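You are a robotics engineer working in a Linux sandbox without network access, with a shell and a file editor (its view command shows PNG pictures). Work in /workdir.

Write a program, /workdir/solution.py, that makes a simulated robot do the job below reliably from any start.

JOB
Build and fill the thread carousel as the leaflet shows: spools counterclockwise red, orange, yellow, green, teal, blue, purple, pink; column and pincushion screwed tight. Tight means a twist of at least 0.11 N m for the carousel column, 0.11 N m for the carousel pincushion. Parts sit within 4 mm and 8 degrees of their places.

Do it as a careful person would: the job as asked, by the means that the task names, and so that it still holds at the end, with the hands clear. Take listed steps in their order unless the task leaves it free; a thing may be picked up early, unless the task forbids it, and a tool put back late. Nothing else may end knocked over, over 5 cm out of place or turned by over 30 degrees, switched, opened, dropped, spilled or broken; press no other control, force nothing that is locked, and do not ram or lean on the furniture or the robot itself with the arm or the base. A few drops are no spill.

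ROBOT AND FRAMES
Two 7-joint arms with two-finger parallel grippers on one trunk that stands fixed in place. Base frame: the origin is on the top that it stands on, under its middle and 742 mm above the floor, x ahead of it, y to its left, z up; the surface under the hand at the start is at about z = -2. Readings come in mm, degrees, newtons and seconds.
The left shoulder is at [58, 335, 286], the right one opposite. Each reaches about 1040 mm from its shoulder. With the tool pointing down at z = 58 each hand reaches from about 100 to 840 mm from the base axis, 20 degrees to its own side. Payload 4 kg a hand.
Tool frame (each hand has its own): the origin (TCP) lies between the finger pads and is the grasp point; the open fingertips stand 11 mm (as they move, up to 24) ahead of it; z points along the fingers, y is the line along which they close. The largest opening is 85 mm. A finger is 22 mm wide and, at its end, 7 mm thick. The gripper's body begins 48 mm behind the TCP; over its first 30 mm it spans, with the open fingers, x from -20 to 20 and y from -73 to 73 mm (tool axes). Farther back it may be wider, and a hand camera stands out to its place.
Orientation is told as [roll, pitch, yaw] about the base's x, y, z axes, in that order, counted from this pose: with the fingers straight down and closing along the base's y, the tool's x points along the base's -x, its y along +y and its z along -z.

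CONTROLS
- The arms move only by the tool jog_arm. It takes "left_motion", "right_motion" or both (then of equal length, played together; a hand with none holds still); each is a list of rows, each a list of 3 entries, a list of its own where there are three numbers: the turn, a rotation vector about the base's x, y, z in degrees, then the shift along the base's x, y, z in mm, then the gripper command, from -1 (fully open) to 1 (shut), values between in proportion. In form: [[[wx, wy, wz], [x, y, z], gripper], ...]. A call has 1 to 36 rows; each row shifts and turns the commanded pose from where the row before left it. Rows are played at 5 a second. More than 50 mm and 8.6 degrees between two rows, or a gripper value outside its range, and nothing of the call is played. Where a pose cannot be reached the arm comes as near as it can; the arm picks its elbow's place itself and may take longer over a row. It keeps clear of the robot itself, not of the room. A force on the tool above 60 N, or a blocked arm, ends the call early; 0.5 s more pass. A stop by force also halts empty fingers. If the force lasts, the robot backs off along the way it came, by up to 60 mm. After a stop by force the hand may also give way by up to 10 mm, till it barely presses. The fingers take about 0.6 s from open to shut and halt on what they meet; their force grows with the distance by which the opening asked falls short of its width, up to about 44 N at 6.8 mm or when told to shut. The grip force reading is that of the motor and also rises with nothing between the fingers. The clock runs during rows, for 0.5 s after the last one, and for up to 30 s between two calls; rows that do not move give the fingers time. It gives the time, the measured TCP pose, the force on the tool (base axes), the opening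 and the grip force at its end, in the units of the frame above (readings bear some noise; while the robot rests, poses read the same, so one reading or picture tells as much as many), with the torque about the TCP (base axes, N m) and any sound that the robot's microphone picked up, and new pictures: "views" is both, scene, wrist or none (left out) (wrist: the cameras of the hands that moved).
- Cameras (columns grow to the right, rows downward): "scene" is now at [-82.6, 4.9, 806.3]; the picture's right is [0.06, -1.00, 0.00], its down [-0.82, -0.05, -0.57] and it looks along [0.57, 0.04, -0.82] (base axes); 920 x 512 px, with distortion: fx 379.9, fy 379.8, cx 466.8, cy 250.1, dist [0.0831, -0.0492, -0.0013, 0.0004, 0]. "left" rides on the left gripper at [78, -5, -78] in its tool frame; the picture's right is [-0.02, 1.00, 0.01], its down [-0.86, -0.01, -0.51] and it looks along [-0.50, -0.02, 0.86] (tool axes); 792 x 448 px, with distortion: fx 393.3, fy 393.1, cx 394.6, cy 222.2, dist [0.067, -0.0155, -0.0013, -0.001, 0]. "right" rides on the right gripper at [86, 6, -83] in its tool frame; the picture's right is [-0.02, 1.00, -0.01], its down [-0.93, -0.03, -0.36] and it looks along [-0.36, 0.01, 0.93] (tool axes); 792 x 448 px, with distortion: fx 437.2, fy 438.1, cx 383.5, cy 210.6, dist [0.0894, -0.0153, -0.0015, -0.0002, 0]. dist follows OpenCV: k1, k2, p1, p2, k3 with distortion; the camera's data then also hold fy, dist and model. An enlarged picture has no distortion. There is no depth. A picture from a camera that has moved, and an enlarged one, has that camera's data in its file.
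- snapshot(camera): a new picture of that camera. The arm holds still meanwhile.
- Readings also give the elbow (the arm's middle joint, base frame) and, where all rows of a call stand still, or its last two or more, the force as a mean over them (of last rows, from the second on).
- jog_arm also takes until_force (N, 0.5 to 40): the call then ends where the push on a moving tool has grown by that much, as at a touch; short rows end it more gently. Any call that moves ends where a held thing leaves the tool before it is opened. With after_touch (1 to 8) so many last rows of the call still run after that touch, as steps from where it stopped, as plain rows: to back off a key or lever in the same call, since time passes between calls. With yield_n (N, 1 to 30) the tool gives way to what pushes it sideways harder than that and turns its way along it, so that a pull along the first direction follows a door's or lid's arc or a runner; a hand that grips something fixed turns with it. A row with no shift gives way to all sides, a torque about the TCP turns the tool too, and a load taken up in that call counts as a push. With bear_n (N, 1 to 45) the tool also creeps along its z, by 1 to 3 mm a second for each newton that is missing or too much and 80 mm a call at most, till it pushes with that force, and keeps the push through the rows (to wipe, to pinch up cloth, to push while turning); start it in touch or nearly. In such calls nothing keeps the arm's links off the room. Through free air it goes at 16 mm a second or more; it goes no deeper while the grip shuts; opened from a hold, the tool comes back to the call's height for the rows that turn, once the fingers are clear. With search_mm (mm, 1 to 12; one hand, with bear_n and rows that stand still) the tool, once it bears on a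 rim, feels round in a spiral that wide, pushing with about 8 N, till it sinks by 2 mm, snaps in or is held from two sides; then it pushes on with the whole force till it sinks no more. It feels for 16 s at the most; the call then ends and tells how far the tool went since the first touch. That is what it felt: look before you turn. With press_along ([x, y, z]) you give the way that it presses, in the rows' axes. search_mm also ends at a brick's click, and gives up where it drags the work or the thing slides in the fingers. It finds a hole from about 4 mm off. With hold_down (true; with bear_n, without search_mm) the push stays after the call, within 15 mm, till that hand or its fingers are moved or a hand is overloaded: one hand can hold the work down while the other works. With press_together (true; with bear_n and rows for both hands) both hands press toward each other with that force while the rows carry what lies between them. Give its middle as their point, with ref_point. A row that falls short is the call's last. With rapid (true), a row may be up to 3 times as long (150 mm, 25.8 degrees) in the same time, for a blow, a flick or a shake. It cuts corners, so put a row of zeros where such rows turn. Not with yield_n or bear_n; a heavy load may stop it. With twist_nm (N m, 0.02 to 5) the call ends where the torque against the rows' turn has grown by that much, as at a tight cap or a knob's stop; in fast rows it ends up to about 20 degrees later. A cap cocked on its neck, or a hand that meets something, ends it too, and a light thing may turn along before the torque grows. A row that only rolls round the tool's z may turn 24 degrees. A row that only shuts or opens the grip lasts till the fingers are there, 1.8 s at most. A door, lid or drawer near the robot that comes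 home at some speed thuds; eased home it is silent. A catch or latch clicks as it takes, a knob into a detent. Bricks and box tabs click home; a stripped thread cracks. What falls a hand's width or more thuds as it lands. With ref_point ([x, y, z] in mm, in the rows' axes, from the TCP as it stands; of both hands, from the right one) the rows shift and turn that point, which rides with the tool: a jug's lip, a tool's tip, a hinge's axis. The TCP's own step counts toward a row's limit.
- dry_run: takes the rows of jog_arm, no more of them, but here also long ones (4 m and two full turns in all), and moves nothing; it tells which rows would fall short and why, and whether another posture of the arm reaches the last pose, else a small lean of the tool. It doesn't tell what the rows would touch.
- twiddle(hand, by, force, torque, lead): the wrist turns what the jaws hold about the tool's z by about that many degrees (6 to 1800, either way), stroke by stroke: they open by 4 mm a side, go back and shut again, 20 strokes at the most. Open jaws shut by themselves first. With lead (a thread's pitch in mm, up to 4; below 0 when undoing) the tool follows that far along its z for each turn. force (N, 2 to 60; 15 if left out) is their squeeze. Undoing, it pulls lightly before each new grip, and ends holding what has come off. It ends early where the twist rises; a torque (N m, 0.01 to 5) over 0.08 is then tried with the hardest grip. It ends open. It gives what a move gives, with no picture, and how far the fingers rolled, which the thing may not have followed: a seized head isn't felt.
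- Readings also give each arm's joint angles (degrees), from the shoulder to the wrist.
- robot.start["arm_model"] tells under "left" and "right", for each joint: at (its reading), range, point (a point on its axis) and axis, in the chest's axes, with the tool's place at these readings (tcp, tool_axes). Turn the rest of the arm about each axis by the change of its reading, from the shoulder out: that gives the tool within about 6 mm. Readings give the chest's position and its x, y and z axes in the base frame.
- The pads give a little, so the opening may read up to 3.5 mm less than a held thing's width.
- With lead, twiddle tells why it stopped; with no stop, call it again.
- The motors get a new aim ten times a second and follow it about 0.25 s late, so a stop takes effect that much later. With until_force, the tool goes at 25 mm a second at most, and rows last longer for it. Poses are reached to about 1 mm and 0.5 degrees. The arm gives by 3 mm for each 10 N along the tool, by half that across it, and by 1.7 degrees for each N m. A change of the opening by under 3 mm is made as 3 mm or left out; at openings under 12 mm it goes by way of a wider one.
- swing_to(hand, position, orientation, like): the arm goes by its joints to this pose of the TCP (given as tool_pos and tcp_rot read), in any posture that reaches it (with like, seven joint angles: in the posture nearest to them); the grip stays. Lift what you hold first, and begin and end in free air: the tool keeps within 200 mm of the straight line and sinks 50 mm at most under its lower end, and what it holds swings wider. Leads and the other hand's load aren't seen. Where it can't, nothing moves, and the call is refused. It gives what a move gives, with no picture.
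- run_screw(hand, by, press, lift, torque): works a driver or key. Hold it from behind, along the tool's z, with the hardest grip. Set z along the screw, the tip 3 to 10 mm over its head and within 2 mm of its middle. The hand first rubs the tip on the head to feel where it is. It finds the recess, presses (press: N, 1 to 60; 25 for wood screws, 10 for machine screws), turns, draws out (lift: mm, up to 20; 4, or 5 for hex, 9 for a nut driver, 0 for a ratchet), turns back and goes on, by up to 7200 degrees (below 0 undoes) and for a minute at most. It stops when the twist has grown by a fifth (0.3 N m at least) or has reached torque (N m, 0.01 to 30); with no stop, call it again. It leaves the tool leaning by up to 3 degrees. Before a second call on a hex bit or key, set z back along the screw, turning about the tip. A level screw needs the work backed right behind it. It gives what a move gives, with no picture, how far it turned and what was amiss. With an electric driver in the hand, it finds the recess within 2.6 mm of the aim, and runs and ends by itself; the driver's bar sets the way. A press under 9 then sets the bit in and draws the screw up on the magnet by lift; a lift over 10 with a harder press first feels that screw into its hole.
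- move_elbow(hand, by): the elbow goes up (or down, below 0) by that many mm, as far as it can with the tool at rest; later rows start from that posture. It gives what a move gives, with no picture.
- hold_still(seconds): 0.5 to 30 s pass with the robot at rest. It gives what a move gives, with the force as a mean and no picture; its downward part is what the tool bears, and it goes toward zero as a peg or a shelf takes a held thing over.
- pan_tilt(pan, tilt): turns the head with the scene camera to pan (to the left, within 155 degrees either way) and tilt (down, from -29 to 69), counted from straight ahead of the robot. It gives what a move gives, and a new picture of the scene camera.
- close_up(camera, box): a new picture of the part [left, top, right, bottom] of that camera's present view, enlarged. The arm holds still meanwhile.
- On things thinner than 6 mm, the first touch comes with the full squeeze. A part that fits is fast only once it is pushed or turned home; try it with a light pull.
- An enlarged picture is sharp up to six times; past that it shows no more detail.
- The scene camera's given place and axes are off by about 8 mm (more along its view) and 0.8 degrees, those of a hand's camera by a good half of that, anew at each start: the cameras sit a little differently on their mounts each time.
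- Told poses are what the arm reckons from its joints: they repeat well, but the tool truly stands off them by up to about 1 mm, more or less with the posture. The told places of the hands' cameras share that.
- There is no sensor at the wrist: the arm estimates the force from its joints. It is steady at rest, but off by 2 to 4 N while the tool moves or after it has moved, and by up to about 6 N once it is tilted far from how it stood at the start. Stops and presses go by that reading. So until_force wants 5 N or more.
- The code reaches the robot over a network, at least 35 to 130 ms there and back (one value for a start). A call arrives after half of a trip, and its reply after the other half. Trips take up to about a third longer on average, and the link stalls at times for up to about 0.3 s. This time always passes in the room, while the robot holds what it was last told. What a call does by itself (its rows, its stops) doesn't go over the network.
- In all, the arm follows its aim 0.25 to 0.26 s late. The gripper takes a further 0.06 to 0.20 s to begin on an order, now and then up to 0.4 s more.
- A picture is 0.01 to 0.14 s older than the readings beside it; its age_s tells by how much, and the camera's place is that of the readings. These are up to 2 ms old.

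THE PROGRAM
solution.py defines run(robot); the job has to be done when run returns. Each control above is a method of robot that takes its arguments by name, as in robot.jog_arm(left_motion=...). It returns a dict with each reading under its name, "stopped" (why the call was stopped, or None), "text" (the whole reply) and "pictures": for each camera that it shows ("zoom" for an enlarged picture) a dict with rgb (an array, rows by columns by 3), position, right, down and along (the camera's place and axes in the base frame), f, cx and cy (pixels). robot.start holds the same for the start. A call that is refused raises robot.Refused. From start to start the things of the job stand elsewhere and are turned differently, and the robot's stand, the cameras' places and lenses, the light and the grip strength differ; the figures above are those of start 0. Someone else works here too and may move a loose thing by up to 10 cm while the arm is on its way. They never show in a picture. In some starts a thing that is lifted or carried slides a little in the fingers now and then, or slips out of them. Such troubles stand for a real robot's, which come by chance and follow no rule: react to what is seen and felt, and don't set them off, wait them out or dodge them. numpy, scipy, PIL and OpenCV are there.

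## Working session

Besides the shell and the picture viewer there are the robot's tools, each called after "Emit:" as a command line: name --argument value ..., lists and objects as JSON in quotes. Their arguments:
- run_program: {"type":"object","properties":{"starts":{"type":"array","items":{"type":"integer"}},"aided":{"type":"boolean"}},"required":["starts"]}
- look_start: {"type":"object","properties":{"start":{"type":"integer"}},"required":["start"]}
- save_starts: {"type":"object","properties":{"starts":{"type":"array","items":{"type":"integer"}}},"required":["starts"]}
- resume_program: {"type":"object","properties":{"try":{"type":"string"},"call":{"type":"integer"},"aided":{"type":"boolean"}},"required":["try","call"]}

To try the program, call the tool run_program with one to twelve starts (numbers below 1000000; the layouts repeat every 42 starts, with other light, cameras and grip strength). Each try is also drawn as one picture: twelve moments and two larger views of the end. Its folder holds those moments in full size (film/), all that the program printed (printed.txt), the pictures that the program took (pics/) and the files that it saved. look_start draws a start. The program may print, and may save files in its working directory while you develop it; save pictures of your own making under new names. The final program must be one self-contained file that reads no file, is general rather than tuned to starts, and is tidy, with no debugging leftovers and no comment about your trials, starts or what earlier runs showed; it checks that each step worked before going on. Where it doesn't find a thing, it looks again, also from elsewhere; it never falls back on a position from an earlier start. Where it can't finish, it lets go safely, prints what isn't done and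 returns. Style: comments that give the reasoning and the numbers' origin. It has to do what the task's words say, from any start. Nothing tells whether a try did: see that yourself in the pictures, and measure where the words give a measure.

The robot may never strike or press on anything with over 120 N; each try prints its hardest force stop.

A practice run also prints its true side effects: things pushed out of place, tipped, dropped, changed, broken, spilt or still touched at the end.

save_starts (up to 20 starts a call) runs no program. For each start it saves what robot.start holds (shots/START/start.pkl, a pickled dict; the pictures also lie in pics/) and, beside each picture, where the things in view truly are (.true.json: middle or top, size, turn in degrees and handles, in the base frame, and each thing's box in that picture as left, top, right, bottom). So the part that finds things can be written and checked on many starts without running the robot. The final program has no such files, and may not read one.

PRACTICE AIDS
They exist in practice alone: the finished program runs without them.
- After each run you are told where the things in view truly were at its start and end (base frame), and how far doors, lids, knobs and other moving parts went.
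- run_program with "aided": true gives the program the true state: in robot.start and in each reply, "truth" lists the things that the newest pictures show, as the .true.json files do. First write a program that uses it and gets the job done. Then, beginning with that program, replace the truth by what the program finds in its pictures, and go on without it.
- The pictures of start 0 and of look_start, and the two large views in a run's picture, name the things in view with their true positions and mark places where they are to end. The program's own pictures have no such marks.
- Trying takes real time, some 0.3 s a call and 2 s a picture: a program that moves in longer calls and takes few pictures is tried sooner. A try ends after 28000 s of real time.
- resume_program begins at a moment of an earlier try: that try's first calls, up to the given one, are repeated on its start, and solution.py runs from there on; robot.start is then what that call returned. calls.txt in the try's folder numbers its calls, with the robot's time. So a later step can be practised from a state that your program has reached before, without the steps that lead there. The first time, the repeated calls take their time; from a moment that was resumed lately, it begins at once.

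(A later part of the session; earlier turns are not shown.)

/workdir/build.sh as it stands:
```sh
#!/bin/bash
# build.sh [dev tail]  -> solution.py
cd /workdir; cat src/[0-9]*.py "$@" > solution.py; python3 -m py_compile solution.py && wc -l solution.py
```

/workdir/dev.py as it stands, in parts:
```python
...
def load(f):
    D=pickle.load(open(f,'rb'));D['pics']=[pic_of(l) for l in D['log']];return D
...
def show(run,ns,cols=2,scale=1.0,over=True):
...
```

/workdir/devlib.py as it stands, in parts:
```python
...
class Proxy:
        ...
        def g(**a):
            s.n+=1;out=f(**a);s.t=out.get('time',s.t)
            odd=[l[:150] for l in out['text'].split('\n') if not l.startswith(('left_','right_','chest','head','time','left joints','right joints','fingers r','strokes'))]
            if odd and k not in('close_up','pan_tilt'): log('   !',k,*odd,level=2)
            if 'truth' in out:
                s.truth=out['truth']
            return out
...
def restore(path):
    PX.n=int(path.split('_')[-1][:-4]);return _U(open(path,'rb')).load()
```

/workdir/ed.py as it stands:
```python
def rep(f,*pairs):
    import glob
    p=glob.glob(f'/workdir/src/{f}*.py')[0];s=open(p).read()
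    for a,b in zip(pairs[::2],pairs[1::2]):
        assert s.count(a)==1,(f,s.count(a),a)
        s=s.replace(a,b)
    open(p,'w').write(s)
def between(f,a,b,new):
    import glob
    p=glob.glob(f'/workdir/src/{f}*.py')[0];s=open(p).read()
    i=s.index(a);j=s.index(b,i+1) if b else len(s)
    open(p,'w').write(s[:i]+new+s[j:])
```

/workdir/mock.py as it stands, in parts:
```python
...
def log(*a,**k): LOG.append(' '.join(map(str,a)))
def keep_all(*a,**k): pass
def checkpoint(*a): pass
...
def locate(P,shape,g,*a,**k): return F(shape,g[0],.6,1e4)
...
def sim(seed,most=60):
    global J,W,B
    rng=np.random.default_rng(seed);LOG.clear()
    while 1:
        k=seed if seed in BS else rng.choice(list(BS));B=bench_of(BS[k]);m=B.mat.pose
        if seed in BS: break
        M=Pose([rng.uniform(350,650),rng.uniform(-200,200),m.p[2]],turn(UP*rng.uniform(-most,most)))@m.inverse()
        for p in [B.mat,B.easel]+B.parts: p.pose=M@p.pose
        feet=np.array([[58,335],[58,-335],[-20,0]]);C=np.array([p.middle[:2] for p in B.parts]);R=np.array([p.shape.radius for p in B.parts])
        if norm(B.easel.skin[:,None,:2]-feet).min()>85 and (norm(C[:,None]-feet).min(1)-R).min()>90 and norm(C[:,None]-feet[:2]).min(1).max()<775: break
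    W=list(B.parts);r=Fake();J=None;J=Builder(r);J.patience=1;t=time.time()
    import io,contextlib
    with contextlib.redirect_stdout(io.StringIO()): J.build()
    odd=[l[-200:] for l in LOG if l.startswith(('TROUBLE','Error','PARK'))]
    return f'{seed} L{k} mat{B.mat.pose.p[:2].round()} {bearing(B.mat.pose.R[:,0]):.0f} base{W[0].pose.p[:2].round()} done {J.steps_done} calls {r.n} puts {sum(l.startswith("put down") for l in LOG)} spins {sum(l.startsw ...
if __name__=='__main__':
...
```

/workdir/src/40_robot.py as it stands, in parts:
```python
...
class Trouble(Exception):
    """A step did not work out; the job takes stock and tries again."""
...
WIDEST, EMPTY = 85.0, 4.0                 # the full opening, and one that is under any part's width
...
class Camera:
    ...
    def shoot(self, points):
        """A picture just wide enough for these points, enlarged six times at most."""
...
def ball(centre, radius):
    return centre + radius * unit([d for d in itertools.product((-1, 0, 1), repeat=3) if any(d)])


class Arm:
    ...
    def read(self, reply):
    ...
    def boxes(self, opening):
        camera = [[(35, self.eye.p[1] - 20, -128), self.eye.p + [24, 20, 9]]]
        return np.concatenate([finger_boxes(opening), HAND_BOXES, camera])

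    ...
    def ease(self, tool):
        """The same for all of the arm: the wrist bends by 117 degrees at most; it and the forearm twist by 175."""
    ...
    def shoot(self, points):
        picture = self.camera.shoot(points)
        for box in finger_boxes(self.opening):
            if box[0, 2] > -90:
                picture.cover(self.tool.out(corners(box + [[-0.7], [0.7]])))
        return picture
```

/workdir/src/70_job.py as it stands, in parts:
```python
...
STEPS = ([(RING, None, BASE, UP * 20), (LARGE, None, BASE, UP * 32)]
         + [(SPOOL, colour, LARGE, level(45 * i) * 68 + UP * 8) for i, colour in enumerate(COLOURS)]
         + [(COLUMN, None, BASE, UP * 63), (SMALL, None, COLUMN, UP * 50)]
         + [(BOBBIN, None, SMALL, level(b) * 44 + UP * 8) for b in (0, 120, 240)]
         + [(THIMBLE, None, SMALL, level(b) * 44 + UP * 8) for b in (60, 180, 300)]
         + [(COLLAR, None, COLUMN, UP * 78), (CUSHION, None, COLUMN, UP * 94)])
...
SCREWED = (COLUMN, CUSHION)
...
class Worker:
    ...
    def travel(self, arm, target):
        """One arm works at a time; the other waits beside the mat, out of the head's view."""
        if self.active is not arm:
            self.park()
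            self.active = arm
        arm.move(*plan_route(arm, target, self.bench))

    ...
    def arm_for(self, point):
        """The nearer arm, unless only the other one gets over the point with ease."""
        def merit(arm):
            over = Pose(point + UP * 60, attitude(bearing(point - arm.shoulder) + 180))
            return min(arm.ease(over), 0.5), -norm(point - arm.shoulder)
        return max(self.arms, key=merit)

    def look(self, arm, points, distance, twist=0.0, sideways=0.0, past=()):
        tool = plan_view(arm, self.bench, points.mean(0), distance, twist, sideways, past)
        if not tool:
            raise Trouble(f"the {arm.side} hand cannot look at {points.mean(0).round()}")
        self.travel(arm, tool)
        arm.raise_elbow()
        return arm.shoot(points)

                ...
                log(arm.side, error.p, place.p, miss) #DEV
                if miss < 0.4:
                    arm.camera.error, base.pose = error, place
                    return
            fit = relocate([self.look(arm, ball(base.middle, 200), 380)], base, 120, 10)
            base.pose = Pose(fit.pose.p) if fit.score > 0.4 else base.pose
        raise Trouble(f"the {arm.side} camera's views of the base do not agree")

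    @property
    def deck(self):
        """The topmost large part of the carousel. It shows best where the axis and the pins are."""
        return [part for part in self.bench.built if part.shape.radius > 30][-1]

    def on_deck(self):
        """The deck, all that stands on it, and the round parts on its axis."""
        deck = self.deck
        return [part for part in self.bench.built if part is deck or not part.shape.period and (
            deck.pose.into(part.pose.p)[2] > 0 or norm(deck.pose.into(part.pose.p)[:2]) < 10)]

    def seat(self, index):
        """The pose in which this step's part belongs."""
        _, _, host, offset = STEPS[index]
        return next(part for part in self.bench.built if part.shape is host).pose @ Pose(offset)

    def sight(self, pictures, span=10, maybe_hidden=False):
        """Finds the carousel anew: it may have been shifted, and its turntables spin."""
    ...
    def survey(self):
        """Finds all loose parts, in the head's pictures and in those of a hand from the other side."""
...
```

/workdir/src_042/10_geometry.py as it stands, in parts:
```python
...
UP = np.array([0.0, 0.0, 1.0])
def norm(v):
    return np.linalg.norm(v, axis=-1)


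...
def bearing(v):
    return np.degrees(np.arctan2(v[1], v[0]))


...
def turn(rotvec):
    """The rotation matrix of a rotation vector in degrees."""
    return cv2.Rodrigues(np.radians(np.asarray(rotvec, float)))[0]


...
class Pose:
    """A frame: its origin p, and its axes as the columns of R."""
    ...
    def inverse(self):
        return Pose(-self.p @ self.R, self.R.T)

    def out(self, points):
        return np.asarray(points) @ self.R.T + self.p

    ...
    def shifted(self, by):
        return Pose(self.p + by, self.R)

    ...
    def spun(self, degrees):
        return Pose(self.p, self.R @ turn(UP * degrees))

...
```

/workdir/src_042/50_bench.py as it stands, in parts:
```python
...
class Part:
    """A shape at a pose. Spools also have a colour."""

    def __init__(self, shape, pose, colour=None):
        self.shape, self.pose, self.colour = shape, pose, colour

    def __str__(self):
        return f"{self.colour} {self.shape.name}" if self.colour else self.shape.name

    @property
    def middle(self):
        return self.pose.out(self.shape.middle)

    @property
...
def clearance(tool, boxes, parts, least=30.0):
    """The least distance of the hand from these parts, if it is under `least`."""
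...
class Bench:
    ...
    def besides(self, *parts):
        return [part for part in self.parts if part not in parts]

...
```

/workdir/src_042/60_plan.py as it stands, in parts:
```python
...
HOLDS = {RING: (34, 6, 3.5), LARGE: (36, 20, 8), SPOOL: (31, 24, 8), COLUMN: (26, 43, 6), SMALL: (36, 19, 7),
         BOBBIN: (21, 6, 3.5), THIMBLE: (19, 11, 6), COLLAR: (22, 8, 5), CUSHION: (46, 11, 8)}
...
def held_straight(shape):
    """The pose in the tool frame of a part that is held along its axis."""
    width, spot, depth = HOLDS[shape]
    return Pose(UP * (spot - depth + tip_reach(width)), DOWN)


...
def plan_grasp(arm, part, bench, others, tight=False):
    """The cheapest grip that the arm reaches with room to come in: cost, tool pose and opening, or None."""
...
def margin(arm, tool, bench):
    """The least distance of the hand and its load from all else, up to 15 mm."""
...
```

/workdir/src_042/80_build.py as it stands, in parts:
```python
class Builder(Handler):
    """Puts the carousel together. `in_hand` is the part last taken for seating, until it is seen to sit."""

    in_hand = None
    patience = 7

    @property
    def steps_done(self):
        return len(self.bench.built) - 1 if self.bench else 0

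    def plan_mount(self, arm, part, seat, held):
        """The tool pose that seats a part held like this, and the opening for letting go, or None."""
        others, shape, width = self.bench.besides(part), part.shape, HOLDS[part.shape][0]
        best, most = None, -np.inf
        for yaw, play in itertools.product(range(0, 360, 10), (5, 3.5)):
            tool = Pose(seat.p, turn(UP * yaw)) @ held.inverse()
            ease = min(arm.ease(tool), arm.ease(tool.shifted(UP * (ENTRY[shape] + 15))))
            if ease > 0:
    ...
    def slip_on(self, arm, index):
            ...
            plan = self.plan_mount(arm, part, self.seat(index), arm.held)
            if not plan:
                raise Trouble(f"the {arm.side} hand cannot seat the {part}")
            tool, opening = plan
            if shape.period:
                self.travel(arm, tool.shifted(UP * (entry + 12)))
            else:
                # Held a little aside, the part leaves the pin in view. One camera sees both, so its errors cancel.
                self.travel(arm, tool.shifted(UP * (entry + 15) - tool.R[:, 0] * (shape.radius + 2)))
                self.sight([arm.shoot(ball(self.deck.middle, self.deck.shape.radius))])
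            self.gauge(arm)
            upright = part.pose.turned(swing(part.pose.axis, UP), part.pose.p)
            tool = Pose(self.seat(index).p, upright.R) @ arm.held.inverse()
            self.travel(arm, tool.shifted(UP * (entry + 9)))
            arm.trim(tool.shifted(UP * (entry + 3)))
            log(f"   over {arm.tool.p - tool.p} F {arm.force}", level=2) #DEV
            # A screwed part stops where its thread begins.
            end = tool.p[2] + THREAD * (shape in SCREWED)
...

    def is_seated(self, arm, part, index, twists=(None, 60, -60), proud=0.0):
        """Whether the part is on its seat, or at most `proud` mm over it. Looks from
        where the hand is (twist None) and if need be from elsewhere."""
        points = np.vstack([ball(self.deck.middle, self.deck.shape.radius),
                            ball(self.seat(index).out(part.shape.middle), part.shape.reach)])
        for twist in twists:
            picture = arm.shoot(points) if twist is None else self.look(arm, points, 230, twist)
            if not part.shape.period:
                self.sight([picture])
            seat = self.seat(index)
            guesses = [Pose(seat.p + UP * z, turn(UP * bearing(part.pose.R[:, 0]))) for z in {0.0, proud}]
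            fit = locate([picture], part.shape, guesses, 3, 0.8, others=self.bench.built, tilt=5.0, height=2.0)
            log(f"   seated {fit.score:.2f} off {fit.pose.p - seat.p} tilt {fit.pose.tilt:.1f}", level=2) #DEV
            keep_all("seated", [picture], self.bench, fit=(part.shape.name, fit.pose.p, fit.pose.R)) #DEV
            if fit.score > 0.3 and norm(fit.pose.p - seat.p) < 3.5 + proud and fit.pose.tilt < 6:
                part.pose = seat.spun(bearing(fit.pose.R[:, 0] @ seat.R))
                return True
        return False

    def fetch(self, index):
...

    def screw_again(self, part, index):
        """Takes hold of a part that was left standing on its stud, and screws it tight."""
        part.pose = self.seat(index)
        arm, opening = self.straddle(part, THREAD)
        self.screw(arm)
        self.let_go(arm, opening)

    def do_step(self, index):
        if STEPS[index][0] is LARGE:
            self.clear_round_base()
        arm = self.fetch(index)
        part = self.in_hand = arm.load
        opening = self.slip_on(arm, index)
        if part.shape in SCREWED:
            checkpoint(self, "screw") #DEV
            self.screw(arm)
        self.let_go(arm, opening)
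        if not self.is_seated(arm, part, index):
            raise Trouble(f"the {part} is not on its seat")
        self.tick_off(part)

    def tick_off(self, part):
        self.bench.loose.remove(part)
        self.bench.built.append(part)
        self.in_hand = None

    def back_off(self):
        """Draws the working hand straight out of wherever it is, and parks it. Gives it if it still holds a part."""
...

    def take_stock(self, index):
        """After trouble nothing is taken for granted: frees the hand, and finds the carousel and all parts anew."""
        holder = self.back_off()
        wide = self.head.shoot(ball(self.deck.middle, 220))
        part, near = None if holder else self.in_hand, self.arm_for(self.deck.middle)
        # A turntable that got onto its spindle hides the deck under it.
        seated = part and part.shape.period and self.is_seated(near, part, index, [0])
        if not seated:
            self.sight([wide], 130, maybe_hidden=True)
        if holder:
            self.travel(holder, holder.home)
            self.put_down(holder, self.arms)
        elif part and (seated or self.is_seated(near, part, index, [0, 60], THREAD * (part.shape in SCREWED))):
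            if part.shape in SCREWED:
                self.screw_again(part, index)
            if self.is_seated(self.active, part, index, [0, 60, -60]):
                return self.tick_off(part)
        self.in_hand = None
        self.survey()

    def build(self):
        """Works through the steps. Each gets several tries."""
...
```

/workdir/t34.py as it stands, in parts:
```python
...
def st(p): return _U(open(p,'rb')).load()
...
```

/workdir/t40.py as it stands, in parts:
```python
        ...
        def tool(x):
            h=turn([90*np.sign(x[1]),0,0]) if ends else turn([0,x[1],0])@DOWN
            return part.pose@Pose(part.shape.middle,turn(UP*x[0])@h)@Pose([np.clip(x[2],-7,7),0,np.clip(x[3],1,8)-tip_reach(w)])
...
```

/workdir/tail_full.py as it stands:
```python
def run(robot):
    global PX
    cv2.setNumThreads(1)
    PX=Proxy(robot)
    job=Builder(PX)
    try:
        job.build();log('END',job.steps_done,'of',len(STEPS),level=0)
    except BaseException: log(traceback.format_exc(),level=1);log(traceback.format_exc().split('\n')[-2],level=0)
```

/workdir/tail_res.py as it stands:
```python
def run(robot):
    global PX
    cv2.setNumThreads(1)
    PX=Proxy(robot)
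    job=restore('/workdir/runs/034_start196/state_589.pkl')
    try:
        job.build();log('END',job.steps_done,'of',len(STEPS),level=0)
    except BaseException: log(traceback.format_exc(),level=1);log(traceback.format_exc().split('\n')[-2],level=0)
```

```bash
cd /workdir && diff -rq src src_042; grep -n "steps_done\|len(bench.built)\|len(self.bench.built)" src/*.py *.py | grep -v "^final\|^solution" | cut -c1-140; sed -n '/^def name_colours/,$p' src/55*; sed -n '/^def find_parts/,/^def /p' src/55*
```

```text
Files src/40_robot.py and src_042/40_robot.py differ
Files src/70_job.py and src_042/70_job.py differ
src/70_job.py:199:        wanted = [step[0] for step in STEPS[len(bench.built) - 1:]]
src/80_build.py:10:    def steps_done(self):
src/80_build.py:11:        return len(self.bench.built) - 1 if self.bench else 0
src/80_build.py:223:        while self.steps_done < len(STEPS):
src/80_build.py:229:                    self.take_stock(self.steps_done)
src/80_build.py:230:                checkpoint(self, self.steps_done) #DEV
src/80_build.py:231:                if self.steps_done < len(STEPS):
src/80_build.py:232:                    self.do_step(self.steps_done)
src/80_build.py:255:        left = [str(Part(shape, None, colour)) for shape, colour, _, _ in STEPS[self.steps_done:]]
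devlib.py:24:    pickle.dump(dict(tag=tag,n=PX.n,truth=PX.truth,nbuilt=len(bench.built),state=st,pics=[dict(tag=tag,png=cv2.imencode('.png',
e3.py:31:        wanted = [step[0] for step in STEPS[len(bench.built) - 1:]]
mock.py:81:    return f'{seed} L{k} mat{B.mat.pose.p[:2].round()} {bearing(B.mat.pose.R[:,0]):.0f} base{W[0].pose.p[:2].round()} done {J.ste
t36.py:4:    j=st(F[-1]);b=j.bench;shape,colour,_,_=STEPS[j.steps_done]
t43.py:10:        if b and b.loose and len(b.parts)==21 and not any(a.load for a in j.arms) and not STEPS[j.steps_done][0].period: break
t43.py:11:    idx=j.steps_done;shape,col,_,_=STEPS[idx]
tail_drop.py:26:        job.build();log('END',job.steps_done,'of',len(STEPS),level=0)
tail_full.py:7:        job.build();log('END',job.steps_done,'of',len(STEPS),level=0)
tail_res.py:7:        job.build();log('END',job.steps_done,'of',len(STEPS),level=0)
def name_colours(pictures, bench):
    """Shares out the colours that are not yet on the carousel among the loose spools."""
    spools = [part for part in bench.loose if part.shape is SPOOL]
    names = [name for name in COLOURS if name not in [part.colour for part in bench.built]]
    cost = np.zeros((len(spools), len(names)))
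    for row, spool in zip(cost, spools):
        # What faces up is lit like the mat; what faces sideways takes on the table's colour.
        weights = (1.0, 0.4) if spool.pose.tilt < 45 else (0.0, 1.0)
        row += np.nansum(norm(tints(pictures, spool, bench) - [COLOURS[name] for name in names]) * weights, 1)
    for i, j in zip(*linear_sum_assignment(cost)):
        spools[i].colour = names[j]
        spools[i].margin, spools[i].cost = np.delete(cost[i], j).min(initial=99) - cost[i, j], dict(zip(names, cost[i])) #DEV
def find_parts(pictures, wanted, bench, known, faintest=0.4):
    """Finds as many of the wanted shapes as show: first those that plainly stand upright,
    then the rest, and last the faint ones and those that have fallen onto the known parts."""
    wanted, found = list(wanted), []
    for upright, needed, shelves in ((True, 1.0, []), (False, 0.55, []), (False, faintest, known)):
        if not wanted:
            break
        shapes, others, fits = list(dict.fromkeys(wanted)), known + found, []
        shelves = [part for part in shelves if part.shape in TOPS]
        views = [picture.without(known) for picture in pictures] if shelves else pictures
        spots = [spot for view in views for spot in busy_spots(view, bench, set(others) - set(shelves))]
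        for _, view, pixel in sorted(spots, key=lambda spot: -spot[0]):
            if not any(evidence(fit) > 1.0 and covers(view, fit, pixel) for fit in fits):
                fits += [identify(view, pixel, floor, views, shapes, bench, others + [bench.mat], upright)
                         for floor in floors_at(view, pixel, bench, shelves)]
        for fit in sorted(fits, key=evidence, reverse=True):
            part = Part(fit.shape, fit.pose)
            part.fit=fit #DEV
            refuted = [other for other in bench.missed if other.shape is fit.shape]
            overlap = 8 if fit.shape is COLUMN else 2  # its spindle is 8 mm slimmer than the cylinder round it
            if (fit.shape in wanted and evidence(fit) > needed
                    and gap(part, known + found + refuted) > -overlap and not bench.sunk(part)):
                wanted.remove(fit.shape)
                found.append(part)
        DEBUG and log(upright,needed,len(spots),len(fits),len(found),['%s %.2f %s'%(f.shape.name[:4],evidence(f),f.pose.p.round()) for f in fits if evidence(f)>.3 and gap(Part(f.shape,f.pose), known+found) > -2]) #DEV
    return found


def covers(picture, fit, pixel):
```

```bash
cd /workdir && python3 - <<'E'
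from ed import *
rep('50','''    """A shape at a pose. Spools also have a colour."""

    def __init__(self, shape, pose, colour=None):
        self.shape, self.pose, self.colour = shape, pose, colour
''','''    """A shape at a pose. Spools also have a colour. `step` is the index of the step that it was taken for."""

    step = None

    def __init__(self, shape, pose, colour=None):
        self.shape, self.pose, self.colour = shape, pose, colour
''')
rep('70','''    @property
    def deck(self):
''','''    @property
    def todo(self):
        """The indices of the steps whose parts are not on the carousel."""
        done = [part.step for part in self.bench.built] if self.bench else []
        return [index for index in range(len(STEPS)) if index not in done]

    @property
    def deck(self):
''','''        wanted = [step[0] for step in STEPS[len(bench.built) - 1:]]
''','''        wanted = [STEPS[index][0] for index in self.todo]
''')
rep('80','''    """Puts the carousel together. `in_hand` is the part last taken for seating, until it is seen to sit."""

    in_hand = None
    patience = 7

    @property
    def steps_done(self):
        return len(self.bench.built) - 1 if self.bench else 0
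''','''    """Puts the carousel together. `in_hand` is the part last taken for seating, until it is seen to sit.
    The carousel is `shaken` from the time that a part is screwed on until it has been looked over."""

    in_hand = None
    shaken = False
    patience = 7
''','''                self.travel(arm, tool.shifted(UP * (entry + 15) - tool.R[:, 0] * (shape.radius + 2)))
''','''                aside = [tool.shifted(UP * (entry + z) - tool.R[:, 0] * (shape.radius + 2)) for z in (15, 35, 55)]
                self.travel(arm, max(aside, key=lambda pose: min(margin(arm, pose, self.bench), 2)))
''','''    def is_seated(self, arm, part, index, twists=(None, 60, -60), proud=0.0):
        """Whether the part is on its seat, or at most `proud` mm over it. Looks from
        where the hand is (twist None) and if need be from elsewhere."""
        points = np.vstack([ball(self.deck.middle, self.deck.shape.radius),
                            ball(self.seat(index).out(part.shape.middle), part.shape.reach)])
        for twist in twists:
            picture = arm.shoot(points) if twist is None else self.look(arm, points, 230, twist)
            if not part.shape.period:
                self.sight([picture])
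            seat = self.seat(index)
            guesses = [Pose(seat.p + UP * z, turn(UP * bearing(part.pose.R[:, 0]))) for z in {0.0, proud}]
            fit = locate([picture], part.shape, guesses, 3, 0.8, others=self.bench.built, tilt=5.0, height=2.0)
            log(f"   seated {fit.score:.2f} off {fit.pose.p - seat.p} tilt {fit.pose.tilt:.1f}", level=2) #DEV
            keep_all("seated", [picture], self.bench, fit=(part.shape.name, fit.pose.p, fit.pose.R)) #DEV
            if fit.score > 0.3 and norm(fit.pose.p - seat.p) < 3.5 + proud and fit.pose.tilt < 6:
                part.pose = seat.spun(bearing(fit.pose.R[:, 0] @ seat.R))
                return True
        return False
''','''    def shows_seated(self, picture, part, proud=0.0):
        """Whether the picture shows the part on its seat, or at most `proud` mm over it."""
        seat, others = self.seat(part.step), [other for other in self.bench.built if other is not part]
        guesses = [Pose(seat.p + UP * z, turn(UP * bearing(part.pose.R[:, 0]))) for z in {0.0, proud}]
        fit = locate([picture], part.shape, guesses, 3, 0.8, others=others, tilt=5.0, height=2.0)
        log(f"   seated {part} {fit.score:.2f} off {fit.pose.p - seat.p} tilt {fit.pose.tilt:.1f}", level=2) #DEV
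        part in self.bench.built or keep_all("seated", [picture], self.bench, fit=(part.shape.name, fit.pose.p, fit.pose.R)) #DEV
        if seated := fit.score > 0.3 and norm(fit.pose.p - seat.p) < 3.5 + proud and fit.pose.tilt < 6:
            part.pose = seat.spun(bearing(fit.pose.R[:, 0] @ seat.R))
        return seated

    def is_seated(self, arm, part, twists=(None, 60, -60), proud=0.0):
        """Looks for the part on its seat, from where the hand is (twist None) and if need be from elsewhere."""
        points = np.vstack([ball(self.deck.middle, self.deck.shape.radius),
                            ball(self.seat(part.step).out(part.shape.middle), part.shape.reach)])
        for twist in twists:
            picture = arm.shoot(points) if twist is None else self.look(arm, points, 230, twist)
            if not part.shape.period:
                self.sight([picture])
            if self.shows_seated(picture, part, proud):
                return True
        return False

    def look_over(self):
        """Screwing shakes the deck's load. What is then not seen on its pin from any side has to be put on again."""
        unseen = [part for part in self.bench.built[1:] if STEPS[part.step][2] is self.deck.shape]
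        for twist, sideways in ((0, 0), (100, 0), (-100, 0), (-50, -0.3), (50, 0.3)):
            if unseen:
                points = ball(self.deck.middle, self.deck.shape.reach + 10)
                picture = self.look(self.active or self.arm_for(points[0]), points, 240, twist, sideways)
                self.sight([picture])
                unseen = [part for part in unseen if not self.shows_seated(picture, part)]
        self.shaken = False
        if unseen:
            self.bench.built = [part for part in self.bench.built if part not in unseen]
            raise Trouble(f"a {unseen[0].shape.name} has come off its pin")
''','''    def screw_again(self, part, index):
        """Takes hold of a part that was left standing on its stud, and screws it tight."""
        part.pose = self.seat(index)
''','''    def screw_again(self, part):
        """Takes hold of a part that was left standing on its stud, and screws it tight."""
        part.pose = self.seat(part.step)
''','''        part = self.in_hand = arm.load
''','''        part = self.in_hand = arm.load
        part.step = index
''','''        if not self.is_seated(arm, part, index):
''','''        if not self.is_seated(arm, part):
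''','''        self.in_hand = None

    def back_off''','''        self.in_hand, self.shaken = None, part.shape in SCREWED

    def back_off''','''    def take_stock(self, index):''','''    def take_stock(self):''',
'''self.is_seated(near, part, index, [0])''','''self.is_seated(near, part, [0])''',
'''self.is_seated(near, part, index, [0, 60], ''','''self.is_seated(near, part, [0, 60], ''',
'''                self.screw_again(part, index)
            if self.is_seated(self.active, part, index, [0, 60, -60]):
                return self.tick_off(part)
        self.in_hand = None
        self.survey()
''','''                self.screw_again(part)
            if self.is_seated(self.active, part, [0, 60, -60]):
                return self.tick_off(part)
        self.in_hand = None
        self.survey()
''','''        while self.steps_done < len(STEPS):
''','''        while self.todo or self.shaken:
''','''                    self.take_stock(self.steps_done)
                checkpoint(self, self.steps_done) #DEV
                if self.steps_done < len(STEPS):
                    self.do_step(self.steps_done)
''','''                    self.take_stock()
                checkpoint(self, self.todo[:1]) #DEV
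                if self.shaken:
                    self.look_over()
                elif self.todo:
                    self.do_step(self.todo[0])
''','''        left = [str(Part(shape, None, colour)) for shape, colour, _, _ in STEPS[self.steps_done:]]
        print(f"Stopped because {reason}. Not yet on the carousel: {', '.join(left)}.")
''','''        left = ", ".join(str(Part(STEPS[index][0], None, STEPS[index][1])) for index in self.todo)
        print(f"Stopped because {reason}.", f"Not on the carousel: {left}." if left else "The last check is not done.")
''')
E
sed -i 's/job.steps_done/20-len(job.todo)/' tail_full.py tail_res.py tail_drop.py; sed -i 's/J.steps_done/20-len(J.todo)/' mock.py; cat mock.py | cut -c1-200
```

```text
# kinematic mock of the whole job with perfect perception, on recorded benches under other stands
exec(open('dev.py').read())
import traceback,os
LOG=[]
def log(*a,**k): LOG.append(' '.join(map(str,a)))
def keep_all(*a,**k): pass
def checkpoint(*a): pass
START=pickle.load(open('shots/0/start.pkl','rb'))
class Fake:
    class Refused(Exception): pass
    def __init__(s):
        s.start=START;s.r=dict(START);s.T={a:Pose(START[a+'_tool_pos'],DOWN) for a in('left','right')};s.n=0;s.worst={}
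    def put(s,a):
        T=s.T[a];s.r[a+'_tool_pos']=T.p;s.r[a+'_tcp_rot']=Rotation.from_matrix(T.R@DOWN).as_euler('xyz',degrees=True)
        arm=J.arms[a=='right'];s.r[a+'_joint angles']=HOME_JOINTS;s.r[a+'_elbow']=arm.posture(T)[0];s.r.update(stopped=None,text='');s.n+=1;return s.r
    def jog_arm(s,left_motion=None,right_motion=None,**k):
        a='left' if left_motion else 'right';arm=J.arms[a=='right']
        for w,d,g in left_motion or right_motion:
            assert norm(np.array(w))<8.6 and norm(np.array(d))<50
            T=s.T[a]=Pose(s.T[a].p+d,turn(w)@s.T[a].R)
            e,wr,bend,tw=arm.posture(T)
            for key,v in dict(ridge=norm(np.linspace([arm.shoulder,e],[e,wr],15).reshape(-1,1,3)-arm.hurdles).min(initial=999),bend=bend,nb=117-bend,tw=175-abs(tw)*(s.n>4),far=735-norm(wr-arm.shoulder
        o=42.5*(1-g)
        if g==1:
            p=arm.load or min(W,key=lambda p:p.distance(T.p+T.axis*20));o=width_of(p.shape,T.inverse()@p.pose if not arm.load else arm.held)
        s.r[a+'_opening']=o;s.r[a+'_torque']=[0,0,g==1];return s.put(a)
    def twiddle(s,hand,**k):
        s.T[hand]=s.T[hand].shifted(-UP*THREAD);return {**s.put(hand),'fingers rolled':1400,'stopped':'torque'}
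    def pan_tilt(s,**k): return START
class Pic:
    told=Pose()
    def cover(s,*a): pass
    def without(s,*a): return s
    def project(s,p): return p
Part.margin=0
Camera.shoot=lambda s,p:Pic()
class F(Fit): pin_score=.5
def locate(P,shape,g,*a,**k): return F(shape,g[0],.6,1e4)
def refine(P,shape,pose,*a,**k): return F(shape,pose,.6,1e4)
def relocate(P,part,*a,**k): return F(part.shape,part.pose,.6,1e4)
def settle(p,P,shape,pose,*a): return F(shape,pose,.6,1e4)
def identify(p,px,fl,P,shapes,*a): return F(shapes[0],Pose())
def calibrate(*a): return Pose(),np.zeros(3),0
def find_large(w,shape,*a): return F(shape,[p for p in W if p.shape is shape][0].pose,.6,1e4)
def find_furniture(*a): return B.mat,B.easel
def find_flat(w,wire,g): return B.mat if wire is MAT else B.easel
def find_turntables(*a): return []
def find_parts(P,wanted,b,*a): return [p for p in W[1:] if p not in b.built]
def name_colours(*a): pass
_lg=Handler.let_go
def let_go(s,arm,o):
    p=arm.load;_lg(s,arm,o)
    if not s.bench.raised(p) and p.pose.tilt<50: p.pose=Pose([*p.middle[:2],s.bench.mat.pose.p[2]],turn(UP*bearing(p.pose.R[:,0])))
Handler.let_go=let_go
def benches():
    if not os.path.exists('data/benches.pkl'):
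        out={}
        for d in sorted(glob.glob('data/surveys/*.pkl')+glob.glob('runs/03*/pics.pkl')):
            try:
                f=open(d,'rb');r=pickle.load(f)
                while r['tag']!='survey': r=pickle.load(f)
            except Exception: continue
            if r['nbuilt']==1 and len(r['state'])==23: out[int(d.split('start')[1].replace('/','_').split('_')[0])%42]=dict(state=r['state'],nbuilt=1)
        pickle.dump(out,open('data/benches.pkl','wb'))
    return pickle.load(open('data/benches.pkl','rb'))
BS=benches()
def sim(seed,most=60):
    global J,W,B
    rng=np.random.default_rng(seed);LOG.clear()
    while 1:
        k=seed if seed in BS else rng.choice(list(BS));B=bench_of(BS[k]);m=B.mat.pose
        if seed in BS: break
        M=Pose([rng.uniform(350,650),rng.uniform(-200,200),m.p[2]],turn(UP*rng.uniform(-most,most)))@m.inverse()
        for p in [B.mat,B.easel]+B.parts: p.pose=M@p.pose
        feet=np.array([[58,335],[58,-335],[-20,0]]);C=np.array([p.middle[:2] for p in B.parts]);R=np.array([p.shape.radius for p in B.parts])
        if norm(B.easel.skin[:,None,:2]-feet).min()>85 and (norm(C[:,None]-feet).min(1)-R).min()>90 and norm(C[:,None]-feet[:2]).min(1).max()<775: break
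    W=list(B.parts);r=Fake();J=None;J=Builder(r);J.patience=1;t=time.time()
    import io,contextlib
    with contextlib.redirect_stdout(io.StringIO()): J.build()
    odd=[l[-200:] for l in LOG if l.startswith(('TROUBLE','Error','PARK'))]
    return f'{seed} L{k} mat{B.mat.pose.p[:2].round()} {bearing(B.mat.pose.R[:,0]):.0f} base{W[0].pose.p[:2].round()} done {20-len(J.todo)} calls {r.n} puts {sum(l.startswith("put down") for l in LOG)
if __name__=='__main__':
    import multiprocessing as mp
    with mp.Pool(2) as pool:
        for l in pool.imap(sim,eval(sys.argv[1])): print(l,flush=True)
```

```bash
cd /workdir && export OMP_NUM_THREADS=1 OPENBLAS_NUM_THREADS=1; timeout 400 python3 mock.py '[21,28]' | cut -c1-400; cat > tail_res63.py <<'E'
def run(robot):
    global PX
    cv2.setNumThreads(1)
    PX=Proxy(robot)
    job=restore('/workdir/runs/042_start63/state_521.pkl');PX.n=531
    arm=job.active;part=arm.load;arm.load=None;arm.read(robot.start);arm.aim=arm.tool;arm.grip=1-2*arm.opening/WIDEST
    for i,p in enumerate(job.bench.built[1:]): p.step=i
    part.step=19;part.pose=job.seat(19);job.tick_off(part)
    try:
        job.build();log('END',20-len(job.todo),'of',len(STEPS),level=0)
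    except BaseException: log(traceback.format_exc(),level=1);log(traceback.format_exc().split('\n')[-2],level=0)
E
./build.sh devlib.py tail_res63.py
```

```text
21 L21 mat[523.  67.] -4 base[540.  68.] done 20 calls 380 puts 4 spins 0 ridge=99 bend=22 nb=20 tw=31 far=18 near=351 83s 
28 L28 mat[470. -10.] 38 base[398. -55.] done 20 calls 398 puts 5 spins 0 ridge=73 bend=23 nb=22 tw=36 far=17 near=304 90s 
2186 solution.py
```

Emit:
resume_program --try "042_start63" --call 531 --aided true

```text
start 63: the program ran to its end; ended at 2932 s after 496 calls; force stops 0; side effects: none; picture: runs/046_start63/film.png
truly, at the start (base frame, mm): carousel base middle [540.0, 68.0, 39.0], turned 78.0 degrees; bearing ring middle [557.0, -65.0, 7.0], turned -58.0 degrees; large turntable middle [440.0, -192.0, 21.0], turned -59.0 degrees; carousel spool middle [390.0, 65.0, 23.0], turned -167.0 degrees; carousel spool middle [565.0, 368.0, 23.0], turned 132.0 degrees; carousel spool middle [685.0, 475.0, 6.0], turned -177.0 degrees; carousel spool middle [397.0, 186.0, 23.0], turned 99.0 degrees; carousel spool middle [440.0, 257.0, 23.0], turned 48.0 degrees; carousel spool middle [616.0, 436.0, 23.0], turned 0.0 degrees; carousel spool middle [659.0, 118.0, 23.0], turned 74.0 degrees; carousel spool middle [393.0, 255.0, 23.0], turned -37.0 degrees; small turntable middle [417.0, 360.0, 15.0], turned -152.0 degrees; carousel bobbin middle [624.0, -267.0, 7.0], turned -11.0 degrees; carousel thimble middle [535.0, 434.0, 12.0], turned -61.0 degrees; carousel bobbin middle [646.0, -23.0, 7.0], turned -15.0 degrees; carousel thimble middle [547.0, 234.0, 12.0], turned -79.0 degrees
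truly, at the end (base frame, mm): large turntable middle [539.0, 69.0, 53.0], turned -30.0 degrees; carousel spool middle [573.0, 127.0, 64.0], turned -149.0 degrees; carousel spool middle [522.0, 134.0, 64.0], turned 100.0 degrees; carousel spool middle [480.0, 103.0, 64.0], turned -94.0 degrees; carousel spool middle [473.0, 52.0, 64.0], turned 67.0 degrees; carousel spool middle [505.0, 11.0, 64.0], turned 25.0 degrees; carousel spool middle [556.0, 4.0, 64.0], turned -53.0 degrees; carousel spool middle [598.0, 34.0, 64.0], turned 80.0 degrees; small turntable middle [539.0, 69.0, 128.0], turned 176.0 degrees; carousel bobbin middle [558.0, 30.0, 128.0], turned 93.0 degrees; carousel thimble middle [514.0, 33.0, 133.0], turned 0.0 degrees; carousel bobbin middle [490.0, 81.0, 132.0], turned 33.0 degrees; carousel thimble middle [582.0, 66.0, 133.0], turned -73.0 degrees; carousel bobbin middle [564.0, 105.0, 128.0], turned 98.0 degrees; carousel thimble middle [525.0, 97.0, 137.0], turned 65.0 degrees; carousel pincushion middle [539.0, 69.0, 177.0], turned -63.0 degrees
Stopped because the small turntable is out of reach. Not on the carousel: bobbin, thimble.
[1027] END 18 of 20
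```

```bash
cd /workdir; head -60 runs/046_start63/log.txt | cut -c1-190; grep "survey\|TROUBLE" runs/046_start63/log.txt | cut -c1-200
```

```text
[531 0s] checkpoint []
[533 1214s]    pins 0.30
[533 1214s]    sight small turntable 0.33 pins 0.30 shift [-0.4 -0.   0.1] spin -3.5 tilt 0.2
[533 1214s]    seated bobbin 0.64 off [-0.1  0.1  1.1] tilt 1.2
[533 1214s]    seated bobbin 0.17 off [-0.1 -5.4 -0. ] tilt 0.8
[533 1214s]    seated bobbin 0.52 off [-0.1 -0.1  0. ] tilt 0.4
[533 1214s]    seated thimble 0.06 off [ 4.  -0.5 -0.1] tilt 0.6
[533 1214s]    seated thimble 0.51 off [ 0.1  0.1 -0. ] tilt 0.4
[533 1214s]    seated thimble 0.61 off [-0.8  0.5 -0.1] tilt 0.8
[535 1222s]    pins 0.24
[535 1222s]    sight small turntable 0.37 pins 0.24 shift [-0.2  0.3  0.2] spin -0.2 tilt 0.7
[535 1222s]    seated bobbin 0.13 off [-1.7  4.4  0. ] tilt 1.1
[535 1222s]    seated thimble 0.13 off [ 1.3 -4.6 -0.1] tilt 0.8
[538 1234s]    sight small turntable 0.47 pins 0.41 shift [ 0.2 -0.5  0.1] spin 0.2 tilt 0.2
[538 1234s]    seated bobbin 0.11 off [-0.4  0.8  0.1] tilt 0.9
[538 1234s]    seated thimble 0.00 off [0. 0. 0.] tilt 0.0
[540 1238s]    sight small turntable 0.54 pins 0.44 shift [-0.1 -0.2 -0.2] spin -0.0 tilt 0.2
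[540 1238s]    seated bobbin 0.00 off [5.  4.6 0. ] tilt 0.0
[540 1238s]    seated thimble 0.00 off [-2.6  0.7 -0. ] tilt 0.0
[542 1244s]    pins 0.27
[542 1244s]    sight small turntable 0.37 pins 0.27 shift [ 0.   0.5 -0.3] spin -0.2 tilt 0.2
[542 1244s]    seated bobbin 0.10 off [-4.1  6.6 -0.1] tilt 0.8
[542 1244s]    seated thimble 0.17 off [ 1.1 -2.3 -0. ] tilt 2.5
[542 1244s] TROUBLE a bobbin has come off its pin
[542 1244s] checkpoint trouble
[544 1256s] LAG [-0.6 -2.2 -1.1] [-5.1 10.7 26.5 97.  -4.8 72.9 32.6]
[545 1258s] LAG [-0.6 -2.1 -0.9] [0.4 0.8 0.2]
[546 1258s]    sight small turntable 0.33 pins 0.43 shift [ 1.1  0.1 -0.2] spin -0.4 tilt 0.2
[572 1295s]    sight small turntable 0.31 pins 0.42 shift [-1.  -0.7  0.3] spin 0.5 tilt 0.3
[590 1369s]    sight small turntable 0.32 pins 0.40 shift [-0.2  0.2  0.2] spin -0.3 tilt 0.0
[608 1445s]    sight small turntable 0.46 pins 0.41 shift [-0.   0.  -0.3] spin 0.2 tilt 0.2
[608 1445s] survey 2 / 2 30 bobbin [490.  81. 132.] t90 e1.1; thimble [601.  30.  97.] t21 e0.4 margin 0
[608 1445s] checkpoint [13]
[613 1490s]    sight small turntable 0.42 pins 0.41 shift [-0.3  0.2  0.7] spin 0.1 tilt 0.2
[613 1490s] TROUBLE the small turntable is out of reach
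[613 1490s] checkpoint trouble
[616 1498s]    sight small turntable 0.49 pins 0.44 shift [ 1.4  0.4 -0.9] spin -0.6 tilt 0.2
[640 1532s]    sight small turntable 0.31 pins 0.42 shift [-0.9 -0.7  0.3] spin 0.5 tilt 0.4
[658 1606s]    sight small turntable 0.35 pins 0.43 shift [-0.1  0.1  0.3] spin -0.1 tilt 0.1
[660 1647s] SWING [ 399.5 -500.2  300. ] [-26.1  10.8   1.   95.8  -0.3  73.5  27.1]
[677 1686s]    sight small turntable 0.46 pins 0.41 shift [-0.2  0.3 -0.2] spin 0.1 tilt 0.1
[677 1686s] survey 1 / 2 30 bobbin [490.  81. 132.] t90 e1.1 margin 0
[677 1686s] checkpoint [13]
[682 1731s]    sight small turntable 0.43 pins 0.40 shift [-0.3 -0.1  0.7] spin 0.0 tilt 0.1
[682 1731s] TROUBLE the small turntable is out of reach
[682 1731s] checkpoint trouble
[685 1739s]    sight small turntable 0.49 pins 0.43 shift [ 1.5  0.5 -1. ] spin -0.6 tilt 0.2
[709 1773s]    sight small turntable 0.31 pins 0.42 shift [-1.  -0.7  0.1] spin 0.5 tilt 0.3
[728 1849s]    sight small turntable 0.33 pins 0.43 shift [-0.1  0.3  0.1] spin -0.2 tilt 0.1
[746 1927s]    sight small turntable 0.32 pins 0.41 shift [-0.  -0.1  0.1] spin 0.2 tilt 0.1
[746 1927s] survey 1 / 2 30 bobbin [490.  81. 132.] t90 e1.1 margin 0
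[746 1927s] checkpoint [13]
[751 1972s]    sight small turntable 0.43 pins 0.41 shift [-0.4 -0.   0.9] spin 0.0 tilt 0.1
[751 1972s] TROUBLE the small turntable is out of reach
[751 1972s] checkpoint trouble
[754 1980s]    sight small turntable 0.49 pins 0.43 shift [ 1.6  0.5 -1.1] spin -0.6 tilt 0.1
[778 2015s]    sight small turntable 0.30 pins 0.41 shift [-0.9 -0.6  0.3] spin 0.5 tilt 0.3
[796 2089s]    sight small turntable 0.34 pins 0.44 shift [-0.1  0.3 -0. ] spin -0.2 tilt 0.1
[814 2166s]    sight small turntable 0.33 pins 0.41 shift [-0.2  0.1  0. ] spin 0.3 tilt 0.2
[814 2166s] survey 2 / 2 30 bobbin [490.  81. 132.] t90 e1.0; thimble [ 389. -358.    0.] t90 e0.1 margin 0
[542 1244s] TROUBLE a bobbin has come off its pin
[608 1445s] survey 2 / 2 30 bobbin [490.  81. 132.] t90 e1.1; thimble [601.  30.  97.] t21 e0.4 margin 0
[613 1490s] TROUBLE the small turntable is out of reach
[677 1686s] survey 1 / 2 30 bobbin [490.  81. 132.] t90 e1.1 margin 0
[682 1731s] TROUBLE the small turntable is out of reach
[746 1927s] survey 1 / 2 30 bobbin [490.  81. 132.] t90 e1.1 margin 0
[751 1972s] TROUBLE the small turntable is out of reach
[814 2166s] survey 2 / 2 30 bobbin [490.  81. 132.] t90 e1.0; thimble [ 389. -358.    0.] t90 e0.1 margin 0
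[819 2211s] TROUBLE the small turntable is out of reach
[882 2403s] survey 1 / 2 30 bobbin [490.  81. 131.] t90 e1.0 margin 0
[887 2448s] TROUBLE the small turntable is out of reach
[952 2643s] survey 2 / 2 30 bobbin [490.  81. 132.] t90 e1.1; thimble [608.  63.  71.] t90 e0.2 margin 0
[957 2688s] TROUBLE the small turntable is out of reach
[1020 2880s] survey 1 / 2 30 bobbin [490.  81. 132.] t90 e1.0 margin 0
[1025 2925s] TROUBLE the small turntable is out of reach
```

```bash
cd /workdir && export OMP_NUM_THREADS=1 OPENBLAS_NUM_THREADS=1; cat t34.py | head -20; cat > t85.py <<'E'
exec(open('t34.py').read())
j=st('runs/046_start63/state_677.pkl');b=j.bench
part=b.loose[0]
for idx in (13,15):
  seat=j.seat(idx);sh=STEPS[idx][0];held=held_straight(sh)
  for arm in j.arms:
    o=[]
    for yaw in range(0,360,10):
        tool=Pose(seat.p,turn(UP*yaw))@held.inverse();bx=arm.boxes(HOLDS[sh][0]+10)
        c=clearance(tool,bx,b.besides(part),7)
        if c>-2.5:o.append((yaw,round(c,1),round(arm.ease(tool),1),int(np.argmin([clearance(tool,bx[k:k+1],b.besides(part),7) for k in range(len(bx))]))))
    print(idx,arm.side,*[tuple(map(float,x)) for x in o])
for arm in j.arms:
  for tight in (False,True):
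    t=time.time();g=plan_grasp(arm,part,b,b.besides(part),tight);print(arm.side,tight,g and (g[0],g[1].axis,g[2]),time.time()-t)
E
timeout 500 python3 t85.py; timeout 200 python3 -c "
from dev import *
show('046_start63',[572,590,608],3,0.6,over=False)"
```

```text
exec(open('dev.py').read())
import io
class Proxy: pass
PX=None
class _U(pickle.Unpickler):
    def persistent_load(s,k): return PX if k=='robot' else globals()[k[1:]] if k[0]=='#' else SHAPES[k]
def st(p): return _U(open(p,'rb')).load()
if __name__=='__main__':
  for f in sorted(glob.glob('runs/025_start47/state_*.pkl'),key=lambda f:int(f.split('_')[-1][:-4]))[-6:]:
    j=st(f);a=j.arms[1];print(f,a.joints,a.tool.p,a.tool.axis,a.elbow,a.posture(a.tool))
runs/025_start47/state_240.pkl [35.9 55.4  5.9 53.5 -4.4 71.3  1.1] [598.2  24.5 113.2] [ 0.01 -0.01 -1.  ] [ 344.1 -131.3  524.2] (array([ 348.63, -139.65,  519.71]), array([596.47,  27.25, 423.18]), np.float64(72.11658320232911), np.float64(-1.9507109230271478))
runs/025_start47/state_250.pkl [-7.2 10.8 23.6 96.5 -4.4 73.4 32.1] [ 400.1 -499.9  300.2] [ 0. -0. -1.] [ 139.9 -346.   699. ] (array([ 128.14, -368.57,  699.43]), array([ 399.55, -498.82,  610.2 ]), np.float64(73.312262704769), np.float64(25.8957541585485))
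runs/025_start47/state_284.pkl [ 39.   50.7 -13.9  50.4  22.   83.2  72.1] [545.2  59.7 196.3] [ 0.11 -0.17 -0.98] [ 315.9 -130.1  553. ] (array([ 290.21, -106.46,  552.49]), array([510.64, 110.94, 500.08]), np.float64(82.681434621392), np.float64(77.22248598898109))
runs/025_start47/state_315.pkl [  56.8   38.4   23.2  111.2 -174.3  -29.2 -176.5] [ 450.  -113.1   60.4] [ 0.23 -0.19 -0.95] [ 208.9 -113.   614. ] (array([ 250.69, -166.58,  620.06]), array([378.85, -54.25, 356.33]), np.float64(34.150236905365695), np.float64(-20.72440865432488))
runs/025_start47/state_318.pkl [ -44.5   12.2  -21.9   95.1 -175.4  -73.7 -157.9] [ 400.3 -499.8  300. ] [-0.  0. -1.] [ 118.  -395.1  698. ] (array([ 129.39, -369.52,  699.14]), array([ 400.31, -500.88,  610.  ]), np.float64(73.59585755389259), np.float64(26.3204769671507))
runs/025_start47/state_320.pkl [ -44.4   12.2  -21.9   95.1 -175.5  -73.7 -158.4] [ 400.3 -499.7  300. ] [ 0.  0. -1.] [ 118.  -395.1  698. ] (array([ 129.36, -369.49,  699.15]), array([ 400.3 , -500.78,  610.  ]), np.float64(73.59245903586867), np.float64(25.807772787268316))
13 left (0.0, 0.8, 0.4, 8.0) (10.0, -1.2, 0.8, 8.0) (160.0, -1.1, 2.8, 11.0) (170.0, 0.2, 2.8, 11.0) (180.0, 0.8, 2.8, 2.0) (190.0, -1.2, 2.8, 2.0) (340.0, -1.1, -0.4, 5.0) (350.0, 0.2, 0.0, 5.0)
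13 right (0.0, 0.8, 0.9, 8.0) (10.0, -1.2, 0.5, 8.0) (160.0, -1.1, 3.5, 11.0) (170.0, 0.2, 3.5, 11.0) (180.0, 0.8, 3.5, 2.0) (190.0, -1.2, 3.5, 2.0) (340.0, -1.1, 1.7, 5.0) (350.0, 0.2, 1.3, 5.0)
15 left (100.0, -1.2, 2.9, 10.0) (110.0, 0.5, 2.9, 11.0) (120.0, 1.2, 2.9, 5.0) (130.0, -0.6, 2.9, 4.0) (140.0, -2.3, 2.9, 5.0) (280.0, -1.2, 1.4, 4.0) (290.0, 0.5, 1.0, 5.0) (300.0, 1.2, 0.6, 11.0) (310.0, -0.6, 0.2, 10.0) (320.0, -2.3, -0.2, 11.0)
15 right (100.0, -1.2, 1.4, 10.0) (110.0, 0.5, 1.8, 11.0) (120.0, 1.2, 2.2, 5.0) (130.0, -0.6, 2.5, 4.0) (140.0, -2.3, 2.5, 5.0) (280.0, -1.2, 2.5, 4.0) (290.0, 0.5, 2.5, 5.0) (300.0, 1.2, 2.5, 11.0) (310.0, -0.6, 2.5, 10.0) (320.0, -2.3, 2.5, 11.0)
left False (np.float64(20.245355543071277), array([ 0.39, -0.59, -0.71]), 27) 0.5976660251617432
left True (np.float64(20.245355543071277), array([ 0.39, -0.59, -0.71]), 27) 1.4442684650421143
right False (np.float64(20.559961342039305), array([ 0.27, -0.42, -0.87]), 31) 0.54048752784729
right True (np.float64(20.00796436680638), array([ 0.45, -0.44, -0.78]), 31) 1.1476340293884277<string>:7: DeprecationWarning: Pickle, copy, and deepcopy support will be removed from itertools in Python 3.14.
```

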